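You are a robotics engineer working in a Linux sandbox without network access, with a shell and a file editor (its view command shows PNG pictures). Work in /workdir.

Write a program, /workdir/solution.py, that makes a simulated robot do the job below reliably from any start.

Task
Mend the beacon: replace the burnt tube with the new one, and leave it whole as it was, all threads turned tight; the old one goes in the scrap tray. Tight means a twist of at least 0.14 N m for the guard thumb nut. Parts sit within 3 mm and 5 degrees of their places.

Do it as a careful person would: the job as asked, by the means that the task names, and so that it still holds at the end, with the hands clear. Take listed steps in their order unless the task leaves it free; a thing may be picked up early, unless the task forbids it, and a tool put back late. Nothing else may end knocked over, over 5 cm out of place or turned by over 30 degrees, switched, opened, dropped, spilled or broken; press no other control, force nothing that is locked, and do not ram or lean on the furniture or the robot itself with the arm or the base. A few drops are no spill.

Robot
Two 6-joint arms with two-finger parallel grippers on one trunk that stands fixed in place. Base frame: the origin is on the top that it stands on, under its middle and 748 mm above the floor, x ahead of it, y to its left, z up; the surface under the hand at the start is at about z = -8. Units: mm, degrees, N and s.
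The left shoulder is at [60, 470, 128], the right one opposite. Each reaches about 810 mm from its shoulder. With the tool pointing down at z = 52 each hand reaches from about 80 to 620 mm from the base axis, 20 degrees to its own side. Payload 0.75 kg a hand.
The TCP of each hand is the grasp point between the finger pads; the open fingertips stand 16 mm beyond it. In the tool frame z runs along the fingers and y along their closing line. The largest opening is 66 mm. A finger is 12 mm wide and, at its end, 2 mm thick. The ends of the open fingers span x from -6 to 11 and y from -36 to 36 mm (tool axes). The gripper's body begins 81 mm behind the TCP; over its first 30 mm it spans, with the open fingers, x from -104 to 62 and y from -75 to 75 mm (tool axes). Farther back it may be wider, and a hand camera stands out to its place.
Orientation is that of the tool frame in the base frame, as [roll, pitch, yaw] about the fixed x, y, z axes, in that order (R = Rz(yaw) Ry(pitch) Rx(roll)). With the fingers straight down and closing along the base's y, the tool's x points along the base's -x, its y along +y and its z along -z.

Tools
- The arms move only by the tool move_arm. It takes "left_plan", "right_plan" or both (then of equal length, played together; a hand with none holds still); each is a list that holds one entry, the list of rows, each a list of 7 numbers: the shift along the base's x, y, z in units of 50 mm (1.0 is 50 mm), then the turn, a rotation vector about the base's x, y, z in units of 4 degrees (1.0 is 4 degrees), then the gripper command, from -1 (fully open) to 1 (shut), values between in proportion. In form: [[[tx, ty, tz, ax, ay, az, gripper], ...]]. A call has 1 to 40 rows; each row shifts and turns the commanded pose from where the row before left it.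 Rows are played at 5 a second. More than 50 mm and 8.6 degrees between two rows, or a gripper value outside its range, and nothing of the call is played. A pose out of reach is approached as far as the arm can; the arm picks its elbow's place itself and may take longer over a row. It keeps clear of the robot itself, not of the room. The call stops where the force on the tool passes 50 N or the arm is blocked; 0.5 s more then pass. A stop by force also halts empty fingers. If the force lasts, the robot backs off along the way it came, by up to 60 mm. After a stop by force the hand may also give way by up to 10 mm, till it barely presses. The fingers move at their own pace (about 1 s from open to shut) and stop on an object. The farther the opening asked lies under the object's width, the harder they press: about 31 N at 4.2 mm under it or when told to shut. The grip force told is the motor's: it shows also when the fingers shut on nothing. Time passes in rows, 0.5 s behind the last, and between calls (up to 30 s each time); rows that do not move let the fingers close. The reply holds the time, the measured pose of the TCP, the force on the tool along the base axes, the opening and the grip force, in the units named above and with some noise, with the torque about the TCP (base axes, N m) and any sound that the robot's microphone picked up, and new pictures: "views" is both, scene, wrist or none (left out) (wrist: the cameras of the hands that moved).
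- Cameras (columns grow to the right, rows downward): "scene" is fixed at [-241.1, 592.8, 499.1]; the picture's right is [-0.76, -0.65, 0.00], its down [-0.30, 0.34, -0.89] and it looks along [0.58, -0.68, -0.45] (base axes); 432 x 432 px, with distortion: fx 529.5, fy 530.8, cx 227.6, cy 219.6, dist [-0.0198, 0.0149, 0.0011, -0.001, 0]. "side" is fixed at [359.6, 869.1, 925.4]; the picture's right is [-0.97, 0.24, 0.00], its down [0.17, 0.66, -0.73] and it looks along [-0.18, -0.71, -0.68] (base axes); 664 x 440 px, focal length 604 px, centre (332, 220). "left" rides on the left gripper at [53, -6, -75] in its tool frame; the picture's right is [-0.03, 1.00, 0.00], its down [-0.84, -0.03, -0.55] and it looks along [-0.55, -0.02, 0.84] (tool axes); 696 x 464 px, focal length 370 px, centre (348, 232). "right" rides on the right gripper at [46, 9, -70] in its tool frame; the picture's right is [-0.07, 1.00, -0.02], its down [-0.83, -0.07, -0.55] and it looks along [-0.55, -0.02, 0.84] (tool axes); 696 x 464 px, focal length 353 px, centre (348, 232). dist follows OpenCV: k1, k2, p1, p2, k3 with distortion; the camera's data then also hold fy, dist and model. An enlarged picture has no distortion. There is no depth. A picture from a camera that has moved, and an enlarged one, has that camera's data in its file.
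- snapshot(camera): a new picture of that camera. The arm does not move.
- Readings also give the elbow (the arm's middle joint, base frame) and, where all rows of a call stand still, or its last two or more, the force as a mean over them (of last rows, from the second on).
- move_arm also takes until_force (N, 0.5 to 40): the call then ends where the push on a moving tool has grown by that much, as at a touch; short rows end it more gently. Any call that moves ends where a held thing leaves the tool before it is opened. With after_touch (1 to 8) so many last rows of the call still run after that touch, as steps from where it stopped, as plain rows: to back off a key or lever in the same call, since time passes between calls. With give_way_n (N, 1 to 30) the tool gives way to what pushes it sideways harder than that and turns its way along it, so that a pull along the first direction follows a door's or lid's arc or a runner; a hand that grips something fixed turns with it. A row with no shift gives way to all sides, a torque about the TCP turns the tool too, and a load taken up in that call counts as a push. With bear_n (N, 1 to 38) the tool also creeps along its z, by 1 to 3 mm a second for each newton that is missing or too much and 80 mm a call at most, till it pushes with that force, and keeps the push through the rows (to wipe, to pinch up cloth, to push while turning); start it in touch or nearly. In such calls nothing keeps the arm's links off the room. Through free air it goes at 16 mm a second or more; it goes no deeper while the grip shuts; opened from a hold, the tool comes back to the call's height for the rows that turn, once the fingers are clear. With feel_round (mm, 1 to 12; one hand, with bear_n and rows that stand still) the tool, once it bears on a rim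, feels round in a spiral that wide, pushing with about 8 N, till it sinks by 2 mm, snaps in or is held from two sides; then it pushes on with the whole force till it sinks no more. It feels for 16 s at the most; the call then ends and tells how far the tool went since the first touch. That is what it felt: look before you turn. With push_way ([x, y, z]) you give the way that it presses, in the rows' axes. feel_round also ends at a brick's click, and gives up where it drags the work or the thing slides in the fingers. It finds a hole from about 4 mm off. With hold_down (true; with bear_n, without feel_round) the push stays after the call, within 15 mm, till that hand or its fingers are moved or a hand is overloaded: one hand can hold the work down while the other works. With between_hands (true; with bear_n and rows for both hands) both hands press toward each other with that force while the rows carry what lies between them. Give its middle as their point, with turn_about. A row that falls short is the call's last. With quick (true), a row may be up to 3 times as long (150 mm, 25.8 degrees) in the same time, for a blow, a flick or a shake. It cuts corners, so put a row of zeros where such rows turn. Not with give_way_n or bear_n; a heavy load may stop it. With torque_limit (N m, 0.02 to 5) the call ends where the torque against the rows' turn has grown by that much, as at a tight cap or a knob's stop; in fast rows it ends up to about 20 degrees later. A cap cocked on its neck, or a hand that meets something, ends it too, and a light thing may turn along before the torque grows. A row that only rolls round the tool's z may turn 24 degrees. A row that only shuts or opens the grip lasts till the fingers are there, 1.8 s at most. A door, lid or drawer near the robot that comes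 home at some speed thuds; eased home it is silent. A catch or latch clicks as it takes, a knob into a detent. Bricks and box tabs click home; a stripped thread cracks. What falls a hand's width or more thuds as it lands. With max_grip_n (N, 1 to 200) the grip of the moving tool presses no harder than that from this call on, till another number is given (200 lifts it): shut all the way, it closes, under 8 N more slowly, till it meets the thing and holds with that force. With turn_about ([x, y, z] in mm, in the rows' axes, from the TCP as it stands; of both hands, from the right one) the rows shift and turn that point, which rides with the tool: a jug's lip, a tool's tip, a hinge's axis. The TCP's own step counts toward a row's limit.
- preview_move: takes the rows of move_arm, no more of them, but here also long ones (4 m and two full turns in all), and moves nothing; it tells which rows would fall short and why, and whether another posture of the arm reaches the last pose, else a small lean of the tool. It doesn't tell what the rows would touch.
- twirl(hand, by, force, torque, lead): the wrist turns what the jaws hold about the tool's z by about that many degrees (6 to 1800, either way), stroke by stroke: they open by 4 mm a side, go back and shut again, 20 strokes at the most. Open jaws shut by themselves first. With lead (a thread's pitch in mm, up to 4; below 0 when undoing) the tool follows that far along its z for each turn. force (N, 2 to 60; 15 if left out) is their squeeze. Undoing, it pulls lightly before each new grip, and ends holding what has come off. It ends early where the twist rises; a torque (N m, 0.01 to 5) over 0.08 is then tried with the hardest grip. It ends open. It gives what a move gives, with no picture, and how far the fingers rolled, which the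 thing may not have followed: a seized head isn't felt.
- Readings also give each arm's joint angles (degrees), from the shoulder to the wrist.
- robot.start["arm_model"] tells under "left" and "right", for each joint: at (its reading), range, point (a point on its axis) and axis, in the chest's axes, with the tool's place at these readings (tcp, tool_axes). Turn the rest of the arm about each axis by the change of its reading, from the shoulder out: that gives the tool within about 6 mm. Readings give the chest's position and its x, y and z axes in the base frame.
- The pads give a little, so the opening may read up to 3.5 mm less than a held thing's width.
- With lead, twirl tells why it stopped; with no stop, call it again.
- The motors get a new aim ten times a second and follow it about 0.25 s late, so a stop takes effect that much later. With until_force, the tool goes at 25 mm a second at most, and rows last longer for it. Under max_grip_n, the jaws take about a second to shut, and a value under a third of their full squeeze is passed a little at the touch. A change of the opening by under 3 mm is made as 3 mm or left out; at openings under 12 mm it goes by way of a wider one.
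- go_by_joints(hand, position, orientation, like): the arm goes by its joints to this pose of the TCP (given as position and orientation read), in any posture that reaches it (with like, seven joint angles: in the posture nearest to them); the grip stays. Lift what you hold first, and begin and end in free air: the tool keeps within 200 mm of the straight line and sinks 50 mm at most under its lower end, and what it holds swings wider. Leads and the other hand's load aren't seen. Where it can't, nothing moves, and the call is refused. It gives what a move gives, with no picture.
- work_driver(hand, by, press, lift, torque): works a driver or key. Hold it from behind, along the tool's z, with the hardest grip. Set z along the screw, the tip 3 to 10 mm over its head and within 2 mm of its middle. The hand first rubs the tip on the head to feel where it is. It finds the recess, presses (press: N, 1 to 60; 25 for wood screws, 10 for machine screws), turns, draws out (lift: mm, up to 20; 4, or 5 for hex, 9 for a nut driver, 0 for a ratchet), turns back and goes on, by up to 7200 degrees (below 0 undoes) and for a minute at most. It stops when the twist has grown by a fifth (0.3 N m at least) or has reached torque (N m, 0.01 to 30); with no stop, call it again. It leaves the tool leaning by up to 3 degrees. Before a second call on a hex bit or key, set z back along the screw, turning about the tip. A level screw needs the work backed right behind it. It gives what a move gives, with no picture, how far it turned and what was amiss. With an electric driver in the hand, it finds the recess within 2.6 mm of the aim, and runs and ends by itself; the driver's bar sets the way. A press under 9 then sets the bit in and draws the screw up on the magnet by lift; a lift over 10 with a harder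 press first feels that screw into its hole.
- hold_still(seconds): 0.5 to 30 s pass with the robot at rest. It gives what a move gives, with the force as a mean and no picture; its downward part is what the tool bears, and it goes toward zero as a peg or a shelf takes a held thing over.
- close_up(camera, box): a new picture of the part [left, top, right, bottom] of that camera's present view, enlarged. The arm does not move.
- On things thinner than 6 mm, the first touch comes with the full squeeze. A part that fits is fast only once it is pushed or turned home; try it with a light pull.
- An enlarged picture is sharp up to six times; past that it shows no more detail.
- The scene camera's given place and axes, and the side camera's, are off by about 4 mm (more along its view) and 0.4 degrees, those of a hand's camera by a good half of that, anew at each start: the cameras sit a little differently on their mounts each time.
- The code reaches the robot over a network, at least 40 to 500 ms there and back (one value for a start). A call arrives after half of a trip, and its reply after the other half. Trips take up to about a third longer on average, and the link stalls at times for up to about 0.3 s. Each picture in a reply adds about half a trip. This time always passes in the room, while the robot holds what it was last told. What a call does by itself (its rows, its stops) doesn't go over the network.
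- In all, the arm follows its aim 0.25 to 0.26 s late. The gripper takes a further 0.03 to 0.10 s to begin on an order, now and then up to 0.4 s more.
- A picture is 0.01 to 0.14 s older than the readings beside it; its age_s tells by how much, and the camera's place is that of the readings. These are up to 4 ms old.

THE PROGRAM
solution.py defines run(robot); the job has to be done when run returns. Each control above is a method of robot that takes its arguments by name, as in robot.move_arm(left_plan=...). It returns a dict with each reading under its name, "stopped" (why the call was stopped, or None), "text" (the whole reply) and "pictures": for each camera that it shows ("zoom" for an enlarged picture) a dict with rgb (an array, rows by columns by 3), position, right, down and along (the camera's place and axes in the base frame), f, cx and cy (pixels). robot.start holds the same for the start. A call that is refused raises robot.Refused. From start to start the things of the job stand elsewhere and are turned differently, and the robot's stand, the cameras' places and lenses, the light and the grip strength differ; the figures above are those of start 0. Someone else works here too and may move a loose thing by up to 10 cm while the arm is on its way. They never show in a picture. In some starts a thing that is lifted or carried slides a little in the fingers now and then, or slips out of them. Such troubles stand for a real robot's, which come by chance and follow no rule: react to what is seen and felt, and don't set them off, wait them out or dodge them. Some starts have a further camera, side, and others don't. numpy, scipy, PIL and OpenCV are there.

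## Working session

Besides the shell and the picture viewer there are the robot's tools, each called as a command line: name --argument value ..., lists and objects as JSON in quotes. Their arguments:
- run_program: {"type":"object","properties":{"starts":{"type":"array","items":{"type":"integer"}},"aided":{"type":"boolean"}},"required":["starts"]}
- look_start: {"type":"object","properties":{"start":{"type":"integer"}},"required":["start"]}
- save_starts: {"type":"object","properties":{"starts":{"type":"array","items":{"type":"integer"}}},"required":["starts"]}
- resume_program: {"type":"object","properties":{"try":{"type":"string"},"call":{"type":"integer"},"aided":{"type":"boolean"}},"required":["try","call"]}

Start 0 reads:
t: 0.0
left_position: [364.0, 204.7, 213.0]
left_orientation: [179.1, -1.0, 179.8]
left_ft_force: [-0.7, -0.7, 0.9]
left_ft_torque: [-0.03, -0.01, 0.01]
left_width: 66.0
left_grasp_force: 0.0
left_joint angles: [41.1, 9.5, 0.0, 80.8, 0.0, 91.1, 40.9]
left_elbow: [142.0, 399.0, 413.9]
right_position: [337.3, -94.8, 211.6]
right_orientation: [-178.9, -0.8, -179.5]
right_ft_force: [-1.4, 0.1, -0.6]
right_ft_torque: [0.01, 0.0, -0.01]
right_width: 66.0
right_grasp_force: 0.1
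right_joint angles: [53.5, 23.3, 0.0, 60.7, 0.0, 97.4, 53.0]
right_elbow: [163.0, -331.1, 380.0]
chest position: [-0.3, -0.1, 127.9]
chest axes: [[1.0, 0.0, 0.0], [0.0, 1.0, 0.0], [0.0, 0.0, 1.0]]
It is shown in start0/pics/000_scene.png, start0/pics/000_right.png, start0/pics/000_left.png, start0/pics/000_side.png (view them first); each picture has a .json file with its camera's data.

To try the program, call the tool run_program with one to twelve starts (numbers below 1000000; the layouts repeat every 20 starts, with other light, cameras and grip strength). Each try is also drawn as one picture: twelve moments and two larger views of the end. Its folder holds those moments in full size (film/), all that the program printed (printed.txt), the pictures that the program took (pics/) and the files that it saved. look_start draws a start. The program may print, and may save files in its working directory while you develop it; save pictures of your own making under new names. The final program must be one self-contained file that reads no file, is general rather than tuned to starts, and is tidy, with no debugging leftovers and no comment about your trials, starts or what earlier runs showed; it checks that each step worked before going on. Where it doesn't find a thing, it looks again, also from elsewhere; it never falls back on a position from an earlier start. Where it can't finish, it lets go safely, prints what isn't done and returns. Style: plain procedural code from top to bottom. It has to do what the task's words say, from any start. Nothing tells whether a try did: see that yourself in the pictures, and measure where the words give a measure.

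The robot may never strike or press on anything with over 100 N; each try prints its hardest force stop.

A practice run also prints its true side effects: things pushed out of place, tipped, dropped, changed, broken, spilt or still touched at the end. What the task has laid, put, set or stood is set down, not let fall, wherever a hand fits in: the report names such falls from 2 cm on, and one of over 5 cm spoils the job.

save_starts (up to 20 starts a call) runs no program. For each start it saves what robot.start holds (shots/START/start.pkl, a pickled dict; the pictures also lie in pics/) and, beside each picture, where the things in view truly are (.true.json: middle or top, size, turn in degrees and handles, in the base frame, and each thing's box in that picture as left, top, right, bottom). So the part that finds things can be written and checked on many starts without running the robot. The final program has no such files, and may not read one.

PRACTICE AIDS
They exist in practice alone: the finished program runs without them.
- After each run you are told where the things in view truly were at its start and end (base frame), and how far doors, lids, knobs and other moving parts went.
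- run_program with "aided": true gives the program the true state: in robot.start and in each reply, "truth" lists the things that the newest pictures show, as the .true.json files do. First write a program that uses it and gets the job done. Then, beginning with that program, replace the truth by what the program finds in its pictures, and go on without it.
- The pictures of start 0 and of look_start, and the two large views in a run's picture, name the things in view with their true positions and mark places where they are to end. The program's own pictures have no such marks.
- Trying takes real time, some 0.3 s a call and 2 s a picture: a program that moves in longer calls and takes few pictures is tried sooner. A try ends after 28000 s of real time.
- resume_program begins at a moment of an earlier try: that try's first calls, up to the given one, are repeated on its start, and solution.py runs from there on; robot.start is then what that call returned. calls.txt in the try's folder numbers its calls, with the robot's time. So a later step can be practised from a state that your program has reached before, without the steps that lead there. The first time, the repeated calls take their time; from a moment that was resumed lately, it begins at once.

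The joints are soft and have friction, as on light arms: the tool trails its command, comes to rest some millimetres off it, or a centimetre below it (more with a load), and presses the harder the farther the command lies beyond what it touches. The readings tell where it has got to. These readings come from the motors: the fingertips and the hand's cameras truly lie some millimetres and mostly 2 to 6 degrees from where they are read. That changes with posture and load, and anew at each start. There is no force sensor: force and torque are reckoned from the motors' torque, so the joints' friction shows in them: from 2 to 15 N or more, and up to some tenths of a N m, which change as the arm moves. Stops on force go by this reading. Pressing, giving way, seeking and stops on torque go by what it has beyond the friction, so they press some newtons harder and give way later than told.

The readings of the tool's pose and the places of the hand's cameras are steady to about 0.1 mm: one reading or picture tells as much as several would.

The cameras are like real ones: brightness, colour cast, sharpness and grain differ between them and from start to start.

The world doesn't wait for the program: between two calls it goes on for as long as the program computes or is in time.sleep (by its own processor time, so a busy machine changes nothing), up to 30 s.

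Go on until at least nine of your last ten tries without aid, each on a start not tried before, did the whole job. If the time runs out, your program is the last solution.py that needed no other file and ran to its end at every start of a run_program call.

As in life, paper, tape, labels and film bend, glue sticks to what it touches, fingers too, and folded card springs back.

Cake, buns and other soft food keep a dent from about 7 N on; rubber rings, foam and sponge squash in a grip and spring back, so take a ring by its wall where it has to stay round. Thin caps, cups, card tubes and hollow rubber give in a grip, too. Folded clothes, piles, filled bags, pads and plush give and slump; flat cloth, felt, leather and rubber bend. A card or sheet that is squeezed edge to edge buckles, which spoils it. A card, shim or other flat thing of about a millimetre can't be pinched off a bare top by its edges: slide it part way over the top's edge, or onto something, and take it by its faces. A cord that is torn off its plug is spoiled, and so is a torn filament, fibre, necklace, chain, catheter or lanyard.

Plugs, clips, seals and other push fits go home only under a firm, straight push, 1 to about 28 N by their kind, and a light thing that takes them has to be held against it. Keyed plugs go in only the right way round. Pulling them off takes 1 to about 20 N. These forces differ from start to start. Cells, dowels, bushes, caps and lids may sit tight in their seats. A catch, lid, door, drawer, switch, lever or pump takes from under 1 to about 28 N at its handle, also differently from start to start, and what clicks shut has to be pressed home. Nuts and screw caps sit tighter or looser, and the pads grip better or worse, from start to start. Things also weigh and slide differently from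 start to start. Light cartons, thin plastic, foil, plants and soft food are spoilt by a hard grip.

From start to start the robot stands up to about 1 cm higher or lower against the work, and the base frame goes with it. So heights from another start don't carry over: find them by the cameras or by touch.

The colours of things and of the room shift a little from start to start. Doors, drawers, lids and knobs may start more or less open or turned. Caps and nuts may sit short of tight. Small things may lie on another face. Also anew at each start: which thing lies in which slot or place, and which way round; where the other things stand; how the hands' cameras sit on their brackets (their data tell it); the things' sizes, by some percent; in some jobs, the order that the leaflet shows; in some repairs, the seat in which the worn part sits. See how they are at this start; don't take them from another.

```bash
cd /workdir; ls -laR . | head -50; cat start0/pics/*.json; nproc; free -g
```

```text
.:
total 16
drwxr-xr-x  4 agent agent 4096 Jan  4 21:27 .
drwxr-xr-x 22 root  root  4096 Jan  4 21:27 ..
drwxr-xr-x  2 agent agent 4096 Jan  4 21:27 pics
drwxr-xr-x  3 agent agent 4096 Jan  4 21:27 start0

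./pics:
total 8
drwxr-xr-x 2 agent agent 4096 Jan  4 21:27 .
drwxr-xr-x 4 agent agent 4096 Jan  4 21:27 ..

./start0:
total 12
drwxr-xr-x 3 agent agent 4096 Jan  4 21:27 .
drwxr-xr-x 4 agent agent 4096 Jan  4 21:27 ..
drwxr-xr-x 2 agent agent 4096 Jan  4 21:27 pics

./start0/pics:
total 1516
drwxr-xr-x 2 agent agent   4096 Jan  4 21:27 .
drwxr-xr-x 3 agent agent   4096 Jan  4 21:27 ..
-rw-r--r-- 1 agent agent    195 Jan  1  1970 000_left.json
-rw-r--r-- 1 agent agent 426706 Jan  1  1970 000_left.png
-rw-r--r-- 1 agent agent    195 Jan  1  1970 000_right.json
-rw-r--r-- 1 agent agent 376269 Jan  1  1970 000_right.png
-rw-r--r-- 1 agent agent    275 Jan  1  1970 000_scene.json
-rw-r--r-- 1 agent agent 256569 Jan  1  1970 000_scene.png
-rw-r--r-- 1 agent agent    195 Jan  1  1970 000_side.json
-rw-r--r-- 1 agent agent 459876 Jan  1  1970 000_side.png
{"position": [312.0, 197.1, 291.0], "right": [0.0328, 0.9993, 0.0162], "down": [0.8461, -0.0364, 0.5317], "along": [0.532, -0.0038, -0.8468], "f": 370.1, "cx": 348.0, "cy": 232.0, "age_s": 0.021}{"position": [292.2, -86.6, 282.4], "right": [0.058, 0.9983, -0.0038], "down": [0.8431, -0.047, 0.5359], "along": [0.5348, -0.0343, -0.8444], "f": 353.3, "cx": 348.0, "cy": 232.0, "age_s": 0.029}{"position": [-241.1, 592.8, 499.1], "right": [-0.7564, -0.6541, 0.0], "down": [-0.2951, 0.3412, -0.8925], "along": [0.5838, -0.6751, -0.4511], "f": 529.5, "cx": 227.6, "cy": 219.6, "fy": 530.8, "dist": [-0.0198, 0.0149, 0.0011, -0.001, 0], "model": "radial", "age_s": 0.092}{"position": [359.6, 869.1, 925.4], "right": [-0.9699, 0.2435, 0.0], "down": [0.1659, 0.6609, -0.7319], "along": [-0.1782, -0.7099, -0.6814], "f": 604.4, "cx": 332.0, "cy": 220.0, "age_s": 0.117}2
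               total        used        free      shared  buff/cache   available
Mem:               3           0           3           0           0           3
Swap:              0           0           0
```

View /workdir/start0/pics/000_scene.png

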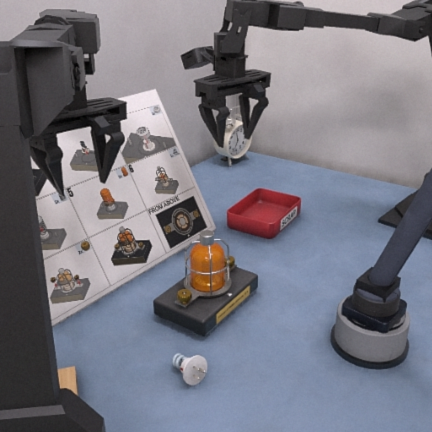

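View /workdir/start0/pics/000_right.png

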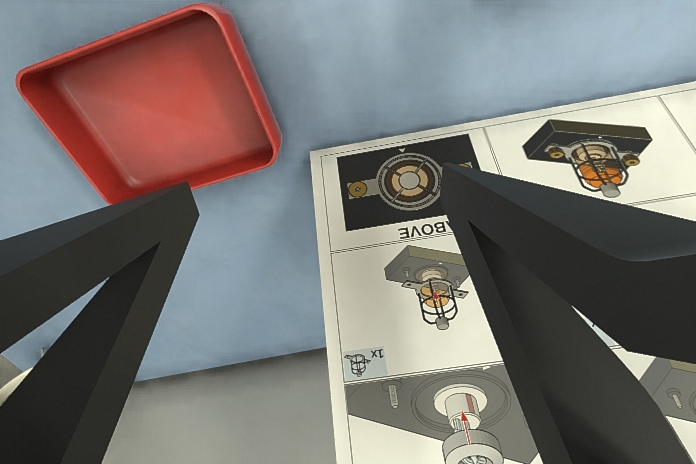

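View /workdir/start0/pics/000_left.png

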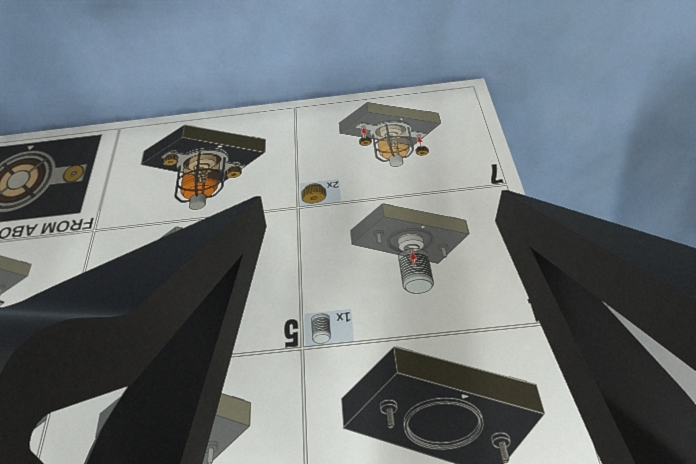

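View /workdir/start0/pics/000_side.png

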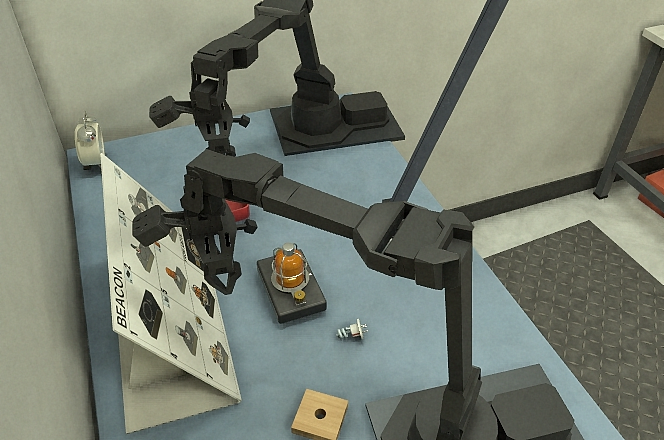

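look_start --start 0

```text
t: 0.0
left_position: [364.0, 204.7, 213.0]
left_orientation: [179.1, -1.0, 179.8]
left_ft_force: [-0.7, -0.7, 0.9]
left_ft_torque: [-0.03, -0.01, 0.01]
left_width: 66.0
left_grasp_force: 0.0
left_joint angles: [41.1, 9.5, 0.0, 80.8, 0.0, 91.1, 40.9]
left_elbow: [142.0, 399.0, 413.9]
right_position: [337.3, -94.8, 211.6]
right_orientation: [-178.9, -0.8, -179.5]
right_ft_force: [-1.4, 0.1, -0.6]
right_ft_torque: [0.01, 0.0, -0.01]
right_width: 66.0
right_grasp_force: 0.1
right_joint angles: [53.5, 23.3, 0.0, 60.7, 0.0, 97.4, 53.0]
right_elbow: [163.0, -331.1, 380.0]
chest position: [-0.3, -0.1, 127.9]
chest axes: [[1.0, 0.0, 0.0], [0.0, 1.0, 0.0], [0.0, 0.0, 1.0]]
pictures: runs/001_start0/pics/000_scene.png, runs/001_start0/pics/000_right.png, runs/001_start0/pics/000_left.png, runs/001_start0/pics/000_side.png
```

save_starts --starts '[0,1,2,3,4,5,6,7]'

```text
shots/0: start.pkl, 
shots/1: start.pkl, pics/000_scene.true.json, pics/000_right.true.json, pics/000_left.true.json, pics/000_side.true.json
shots/2: start.pkl, pics/000_scene.true.json, pics/000_right.true.json, pics/000_left.true.json, pics/000_side.true.json
shots/3: start.pkl, pics/000_scene.true.json, pics/000_right.true.json, pics/000_left.true.json, pics/000_side.true.json
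shots/4: start.pkl, pics/000_scene.true.json, pics/000_right.true.json, pics/000_left.true.json, pics/000_side.true.json
shots/5: start.pkl, pics/000_scene.true.json, pics/000_right.true.json, pics/000_left.true.json, pics/000_side.true.json
shots/6: start.pkl, pics/000_scene.true.json, pics/000_right.true.json, pics/000_left.true.json, pics/000_side.true.json
shots/7: start.pkl, pics/000_scene.true.json, pics/000_right.true.json, pics/000_left.true.json, pics/000_side.true.json
```

```bash
cd /workdir; ls -R shots/0 shots/1 runs; cat shots/1/pics/000_scene.true.json; echo; cat shots/1/pics/000_side.true.json; python3 -c "
import pickle
d=pickle.load(open('shots/1/start.pkl','rb'))
for k,v in d.items():
    if k!='pictures': print(k,':',v)
for k,v in d['pictures'].items(): print(k,{a:(b if a!='rgb' else b.shape) for a,b in v.items()})
"; python3 -V; pip list 2>/dev/null
```

```text
runs:
001_start0

runs/001_start0:
pics

runs/001_start0/pics:
000_left.json
000_left.png
000_right.json
000_right.png
000_scene.json
000_scene.png
000_side.json
000_side.png

shots/0:
pics
start.pkl

shots/0/pics:
000_left.json
000_left.png
000_right.json
000_right.png
000_scene.json
000_scene.png
000_side.json
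000_side.png

shots/1:
pics
start.pkl

shots/1/pics:
000_left.json
000_left.png
000_left.true.json
000_right.json
000_right.png
000_right.true.json
000_scene.json
000_scene.png
000_scene.true.json
000_side.json
000_side.png
000_side.true.json
{"time_s": 0.0, "things": [{"name": "beacon base", "centre": [228.0, -30.0, 27.0], "size": [154.0, 98.0, 55.0], "yaw": -59.0, "tilt": 0, "foot_top_z": [-1.0, 54.0], "box": [131, 219, 228, 285]}, {"name": "new tube", "centre": [269.0, 99.0, 14.0], "size": [38.0, 38.0, 60.0], "yaw": -37.0, "tilt": 103, "foot_top_z": [-14.0, 43.0], "box": [154, 283, 190, 311]}, {"name": "amber dome", "centre": [228.0, -30.0, 69.0], "size": [61.0, 61.0, 72.0], "yaw": -59.0, "tilt": 0, "foot_top_z": [33.0, 105.0], "box": [162, 203, 194, 247]}, {"name": "wire guard", "centre": [228.0, -30.0, 82.0], "size": [138.0, 74.0, 90.0], "yaw": -59.0, "tilt": 0, "foot_top_z": [37.0, 127.0], "box": [149, 192, 211, 257]}, {"name": "guard thumb nut", "centre": [199.0, 20.0, 46.0], "size": [20.0, 20.0, 13.0], "yaw": -59.0, "tilt": 0, "foot_top_z": [40.0, 53.0], "box": [195, 242, 208, 253]}, {"name": "guard thumb nut", "centre": [258.0, -80.0, 46.0], "size": [20.0, 20.0, 13.0], "yaw": -59.0, "tilt": 0, "foot_top_z": [40.0, 53.0], "box": [151, 218, 163, 229]}, {"name": "scrap", "top": [277.0, -273.0, 3.0], "size": [127.0, 110.0], "yaw": -95.0}, {"name": "leaflet", "centre": [478.0, 108.0, 141.0], "size": [449.0, 206.0, 283.0], "yaw": -92.0, "tilt": 0, "foot_top_z": [-1.0, 283.0], "box": [-2, 138, 111, 443]}, {"name": "alarm clock", "centre": [495.0, -515.0, 72.0], "size": [93.0, 53.0, 147.0], "yaw": -116.0, "tilt": 4, "foot_top_z": [-3.0, 147.0], "box": [6, 107, 45, 173]}, {"name": "scrap tray", "centre": [277.0, -273.0, 16.0], "size": [133.0, 116.0, 33.0], "yaw": -95.0,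 "tilt": 0, "foot_top_z": [-1.0, 32.0], "box": [104, 172, 163, 216]}, {"name": "spare tube holder", "centre": [266.0, 338.0, 9.0], "size": [75.0, 75.0, 19.0], "yaw": -55.0, "tilt": 0, "foot_top_z": [-1.0, 18.0], "box": [169, 387, 260, 442]}]}
{"time_s": 0.0, "things": [{"name": "beacon base", "centre": [228.0, -30.0, 27.0], "size": [154.0, 98.0, 55.0], "yaw": -59.0, "tilt": 0, "foot_top_z": [-1.0, 54.0], "box": [247, 207, 354, 293]}, {"name": "new tube", "centre": [269.0, 99.0, 14.0], "size": [38.0, 38.0, 60.0], "yaw": -37.0, "tilt": 103, "foot_top_z": [-14.0, 43.0], "box": [217, 204, 240, 234]}, {"name": "amber dome", "centre": [228.0, -30.0, 69.0], "size": [61.0, 61.0, 72.0], "yaw": -59.0, "tilt": 0, "foot_top_z": [33.0, 105.0], "box": [281, 217, 317, 260]}, {"name": "wire guard", "centre": [228.0, -30.0, 82.0], "size": [138.0, 74.0, 90.0], "yaw": -59.0, "tilt": 0, "foot_top_z": [37.0, 127.0], "box": [258, 212, 341, 267]}, {"name": "guard thumb nut", "centre": [199.0, 20.0, 46.0], "size": [20.0, 20.0, 13.0], "yaw": -59.0, "tilt": 0, "foot_top_z": [40.0, 53.0], "box": [259, 249, 273, 262]}, {"name": "guard thumb nut", "centre": [258.0, -80.0, 46.0], "size": [20.0, 20.0, 13.0], "yaw": -59.0, "tilt": 0, "foot_top_z": [40.0, 53.0], "box": [326, 223, 339, 237]}, {"name": "scrap", "top": [277.0, -273.0, 3.0], "size": [127.0, 110.0], "yaw": -95.0}, {"name": "leaflet", "centre": [478.0, 108.0, 141.0], "size": [449.0, 206.0, 283.0], "yaw": -92.0, "tilt": 0, "foot_top_z": [-1.0, 283.0], "box": [95, 0, 384, 186]}, {"name": "alarm clock", "centre": [495.0, -515.0, 72.0], "size": [93.0, 53.0, 147.0], "yaw": -116.0, "tilt": 4, "foot_top_z": [-3.0, 147.0], "box": [564, 104, 618, 169]}, {"name": "scrap tray", "centre": [277.0, -273.0, 16.0], "size": [133.0, 116.0, 33.0], "yaw": -95.0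, "tilt": 0, "foot_top_z": [-1.0, 32.0], "box": [404, 200, 493, 283]}, {"name": "spare tube holder", "centre": [266.0, 338.0, 9.0], "size": [75.0, 75.0, 19.0], "yaw": -55.0, "tilt": 0, "foot_top_z": [-1.0, 18.0], "box": [66, 176, 124, 233]}]}stopped : None
text : t: 0.0
left_position: [348.8, 47.8, 218.6]
left_orientation: [178.9, -0.8, 179.5]
left_ft_force: [0.6, 0.1, 0.3]
left_ft_torque: [0.0, -0.01, -0.02]
left_width: 66.0
left_grasp_force: 0.1
left_joint angles: [55.6, 37.4, 0.0, 35.5, 0.1, 108.5, 55.1]
left_elbow: [190.0, 281.0, 330.0]
right_position: [440.5, -345.6, 221.0]
right_orientation: [-179.7, -1.2, -179.8]
right_ft_force: [1.1, -0.9, 0.8]
right_ft_torque: [0.02, -0.05, 0.02]
right_width: 66.0
right_grasp_force: 0.0
right_joint angles: [18.0, 8.7, 0.0, 80.2, 0.1, 92.2, 17.8]
right_elbow: [158.9, -438.0, 415.0]
chest position: [-0.0, -0.0, 128.1]
chest axes: [[1.0, 0.0001, 0.0], [-0.0001, 1.0, 0.0], [0.0, 0.0, 1.0]]
t : 0.0
left_position : [348.8, 47.8, 218.6]
left_orientation : [178.9, -0.8, 179.5]
left_ft_force : [0.6, 0.1, 0.3]
left_ft_torque : [0.0, -0.01, -0.02]
left_width : 66.0
left_grasp_force : 0.1
left_joint angles : [55.6, 37.4, 0.0, 35.5, 0.1, 108.5, 55.1]
left_elbow : [190.0, 281.0, 330.0]
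right_position : [440.5, -345.6, 221.0]
right_orientation : [-179.7, -1.2, -179.8]
right_ft_force : [1.1, -0.9, 0.8]
right_ft_torque : [0.02, -0.05, 0.02]
right_width : 66.0
right_grasp_force : 0.0
right_joint angles : [18.0, 8.7, 0.0, 80.2, 0.1, 92.2, 17.8]
right_elbow : [158.9, -438.0, 415.0]
chest position : [-0.0, -0.0, 128.1]
chest axes : [[1.0, 0.0001, 0.0], [-0.0001, 1.0, 0.0], [0.0, 0.0, 1.0]]
arm_model : {'left': {'at': [55.6, 37.41, 0.01, 35.51, 0.08, 108.51, 55.08], 'range': [[-175.0, 175.0], [-104.0, 70.0], [0.0, 0.0], [2.0, 178.0], [-175.0, 175.0], [-105.0, 126.0], [-175.0, 175.0]], 'point': [[60.0, 470.0, -48.0], [60.0, 470.0, 0.0], [60.0, 470.0, 0.0], [189.7, 280.6, 202.1], [297.7, 122.8, 260.9], [351.8, 44.0, 290.2], [350.2, 46.1, 185.5]], 'axis': [[0.0, 0.0, -1.0], [0.8251, 0.565, 0.0], [0.0, 0.0, 0.0], [0.8251, 0.565, 0.0], [-0.5401, 0.7887, -0.2936], [0.8253, 0.5647, -0.0013], [0.0153, -0.02, 0.9997]], 'slides': [False, False, False, False, False, False, False], 'tcp': [348.8, 48.0, 90.5], 'tool_axes': [[-0.9999, 0.0086, 0.0147], [0.0089, 0.9998, 0.0198], [-0.0145, 0.02, -0.9997]]}, 'right': {'at': [18.04, 8.75, 0.0, 80.24, 0.13, 92.23, 17.84], 'range': [[-175.0, 175.0], [-104.0, 70.0], [0.0, 0.0], [2.0, 178.0], [-175.0, 175.0], [-105.0, 126.0], [-175.0, 175.0]], 'point': [[60.0, -470.0, -48.0], [60.0, -470.0, 0.0], [60.0, -470.0, 0.0], [159.4, -437.6, 287.5], [349.5, -375.7, 291.0], [444.6, -344.7, 292.8], [442.4, -345.2, 188.0]], 'axis': [[0.0, 0.0, 1.0], [-0.3097, 0.9508, 0.0], [0.0, 0.0, 0.0], [-0.3097, 0.9508, 0.0], [0.9507, 0.3097, 0.0176], [-0.3098, 0.9508, 0.0022], [-0.021, -0.0045, -0.9998]], 'slides': [False, False, False, False, False, False, False], 'tcp': [440.4, -345.6, 93.1], 'tool_axes': [[-0.9998, -0.0028, 0.0202], [-0.0029, 1.0, -0.0045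], [-0.0202, -0.0045, -0.9998]]}}
scene {'position': array([371.4, 721.9, 527. ]), 'right': array([-0.9587,  0.2843,  0.    ]), 'down': array([ 0.1424,  0.48  , -0.8656]), 'along': array([-0.2461, -0.8299, -0.5007]), 'f': 510.8, 'cx': 224.2, 'cy': 216.8, 'fy': 511.0, 'dist': array([ 0.0111,  0.0038, -0.0005, -0.0008,  0.    ]), 'model': 'radial', 'age_s': 0.11, 'rgb': (432, 432, 3)}
right {'position': array([ 392.1, -341.4,  291.9]), 'right': array([0.0251, 0.9983, 0.051 ]), 'down': array([ 0.8405, -0.0487,  0.5397]), 'along': array([ 0.5413,  0.0293, -0.8403]), 'f': 357.0, 'cx': 348.0, 'cy': 232.0, 'age_s': 0.125, 'rgb': (464, 696, 3)}
left {'position': array([299.6,  41.9, 294.4]), 'right': array([-0.0504,  0.9968,  0.0621]), 'down': array([0.804 , 0.0036, 0.5947]), 'along': array([ 0.5925,  0.0799, -0.8016]), 'f': 345.8, 'cx': 348.0, 'cy': 232.0, 'age_s': 0.097, 'rgb': (464, 696, 3)}
side {'position': array([-120.4, -130.2,  963.7]), 'right': array([ 0.1379, -0.9904,  0.    ]), 'down': array([-0.9066, -0.1263, -0.4026]), 'along': array([ 0.3988,  0.0555, -0.9154]), 'f': 604.4, 'cx': 332.0, 'cy': 220.0, 'age_s': 0.124, 'rgb': (440, 664, 3)}
Python 3.13.15
```

View /workdir/runs/001_start0/pics/000_scene.png

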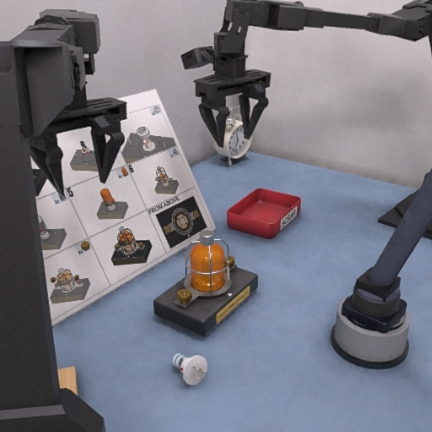

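save_starts --starts '[8,9,10,11,12,13,14,15,16,17,18,19,20]'

```text
shots/8: start.pkl, pics/000_scene.true.json, pics/000_right.true.json, pics/000_left.true.json, pics/000_side.true.json
shots/9: start.pkl, pics/000_scene.true.json, pics/000_right.true.json, pics/000_left.true.json, pics/000_side.true.json
shots/10: start.pkl, pics/000_scene.true.json, pics/000_right.true.json, pics/000_left.true.json, pics/000_side.true.json
shots/11: start.pkl, pics/000_scene.true.json, pics/000_right.true.json, pics/000_left.true.json, pics/000_side.true.json
shots/12: start.pkl, pics/000_scene.true.json, pics/000_right.true.json, pics/000_left.true.json, pics/000_side.true.json
shots/13: start.pkl, pics/000_scene.true.json, pics/000_right.true.json, pics/000_left.true.json, pics/000_side.true.json
shots/14: start.pkl, pics/000_scene.true.json, pics/000_right.true.json, pics/000_left.true.json, pics/000_side.true.json
shots/15: start.pkl, pics/000_scene.true.json, pics/000_right.true.json, pics/000_left.true.json, pics/000_side.true.json
shots/16: start.pkl, pics/000_scene.true.json, pics/000_right.true.json, pics/000_left.true.json, pics/000_side.true.json
shots/17: start.pkl, pics/000_scene.true.json, pics/000_right.true.json, pics/000_left.true.json, pics/000_side.true.json
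shots/18: start.pkl, pics/000_scene.true.json, pics/000_right.true.json, pics/000_left.true.json, pics/000_side.true.json
shots/19: start.pkl, pics/000_scene.true.json, pics/000_right.true.json, pics/000_left.true.json, pics/000_side.true.json
shots/20: start.pkl, 
```

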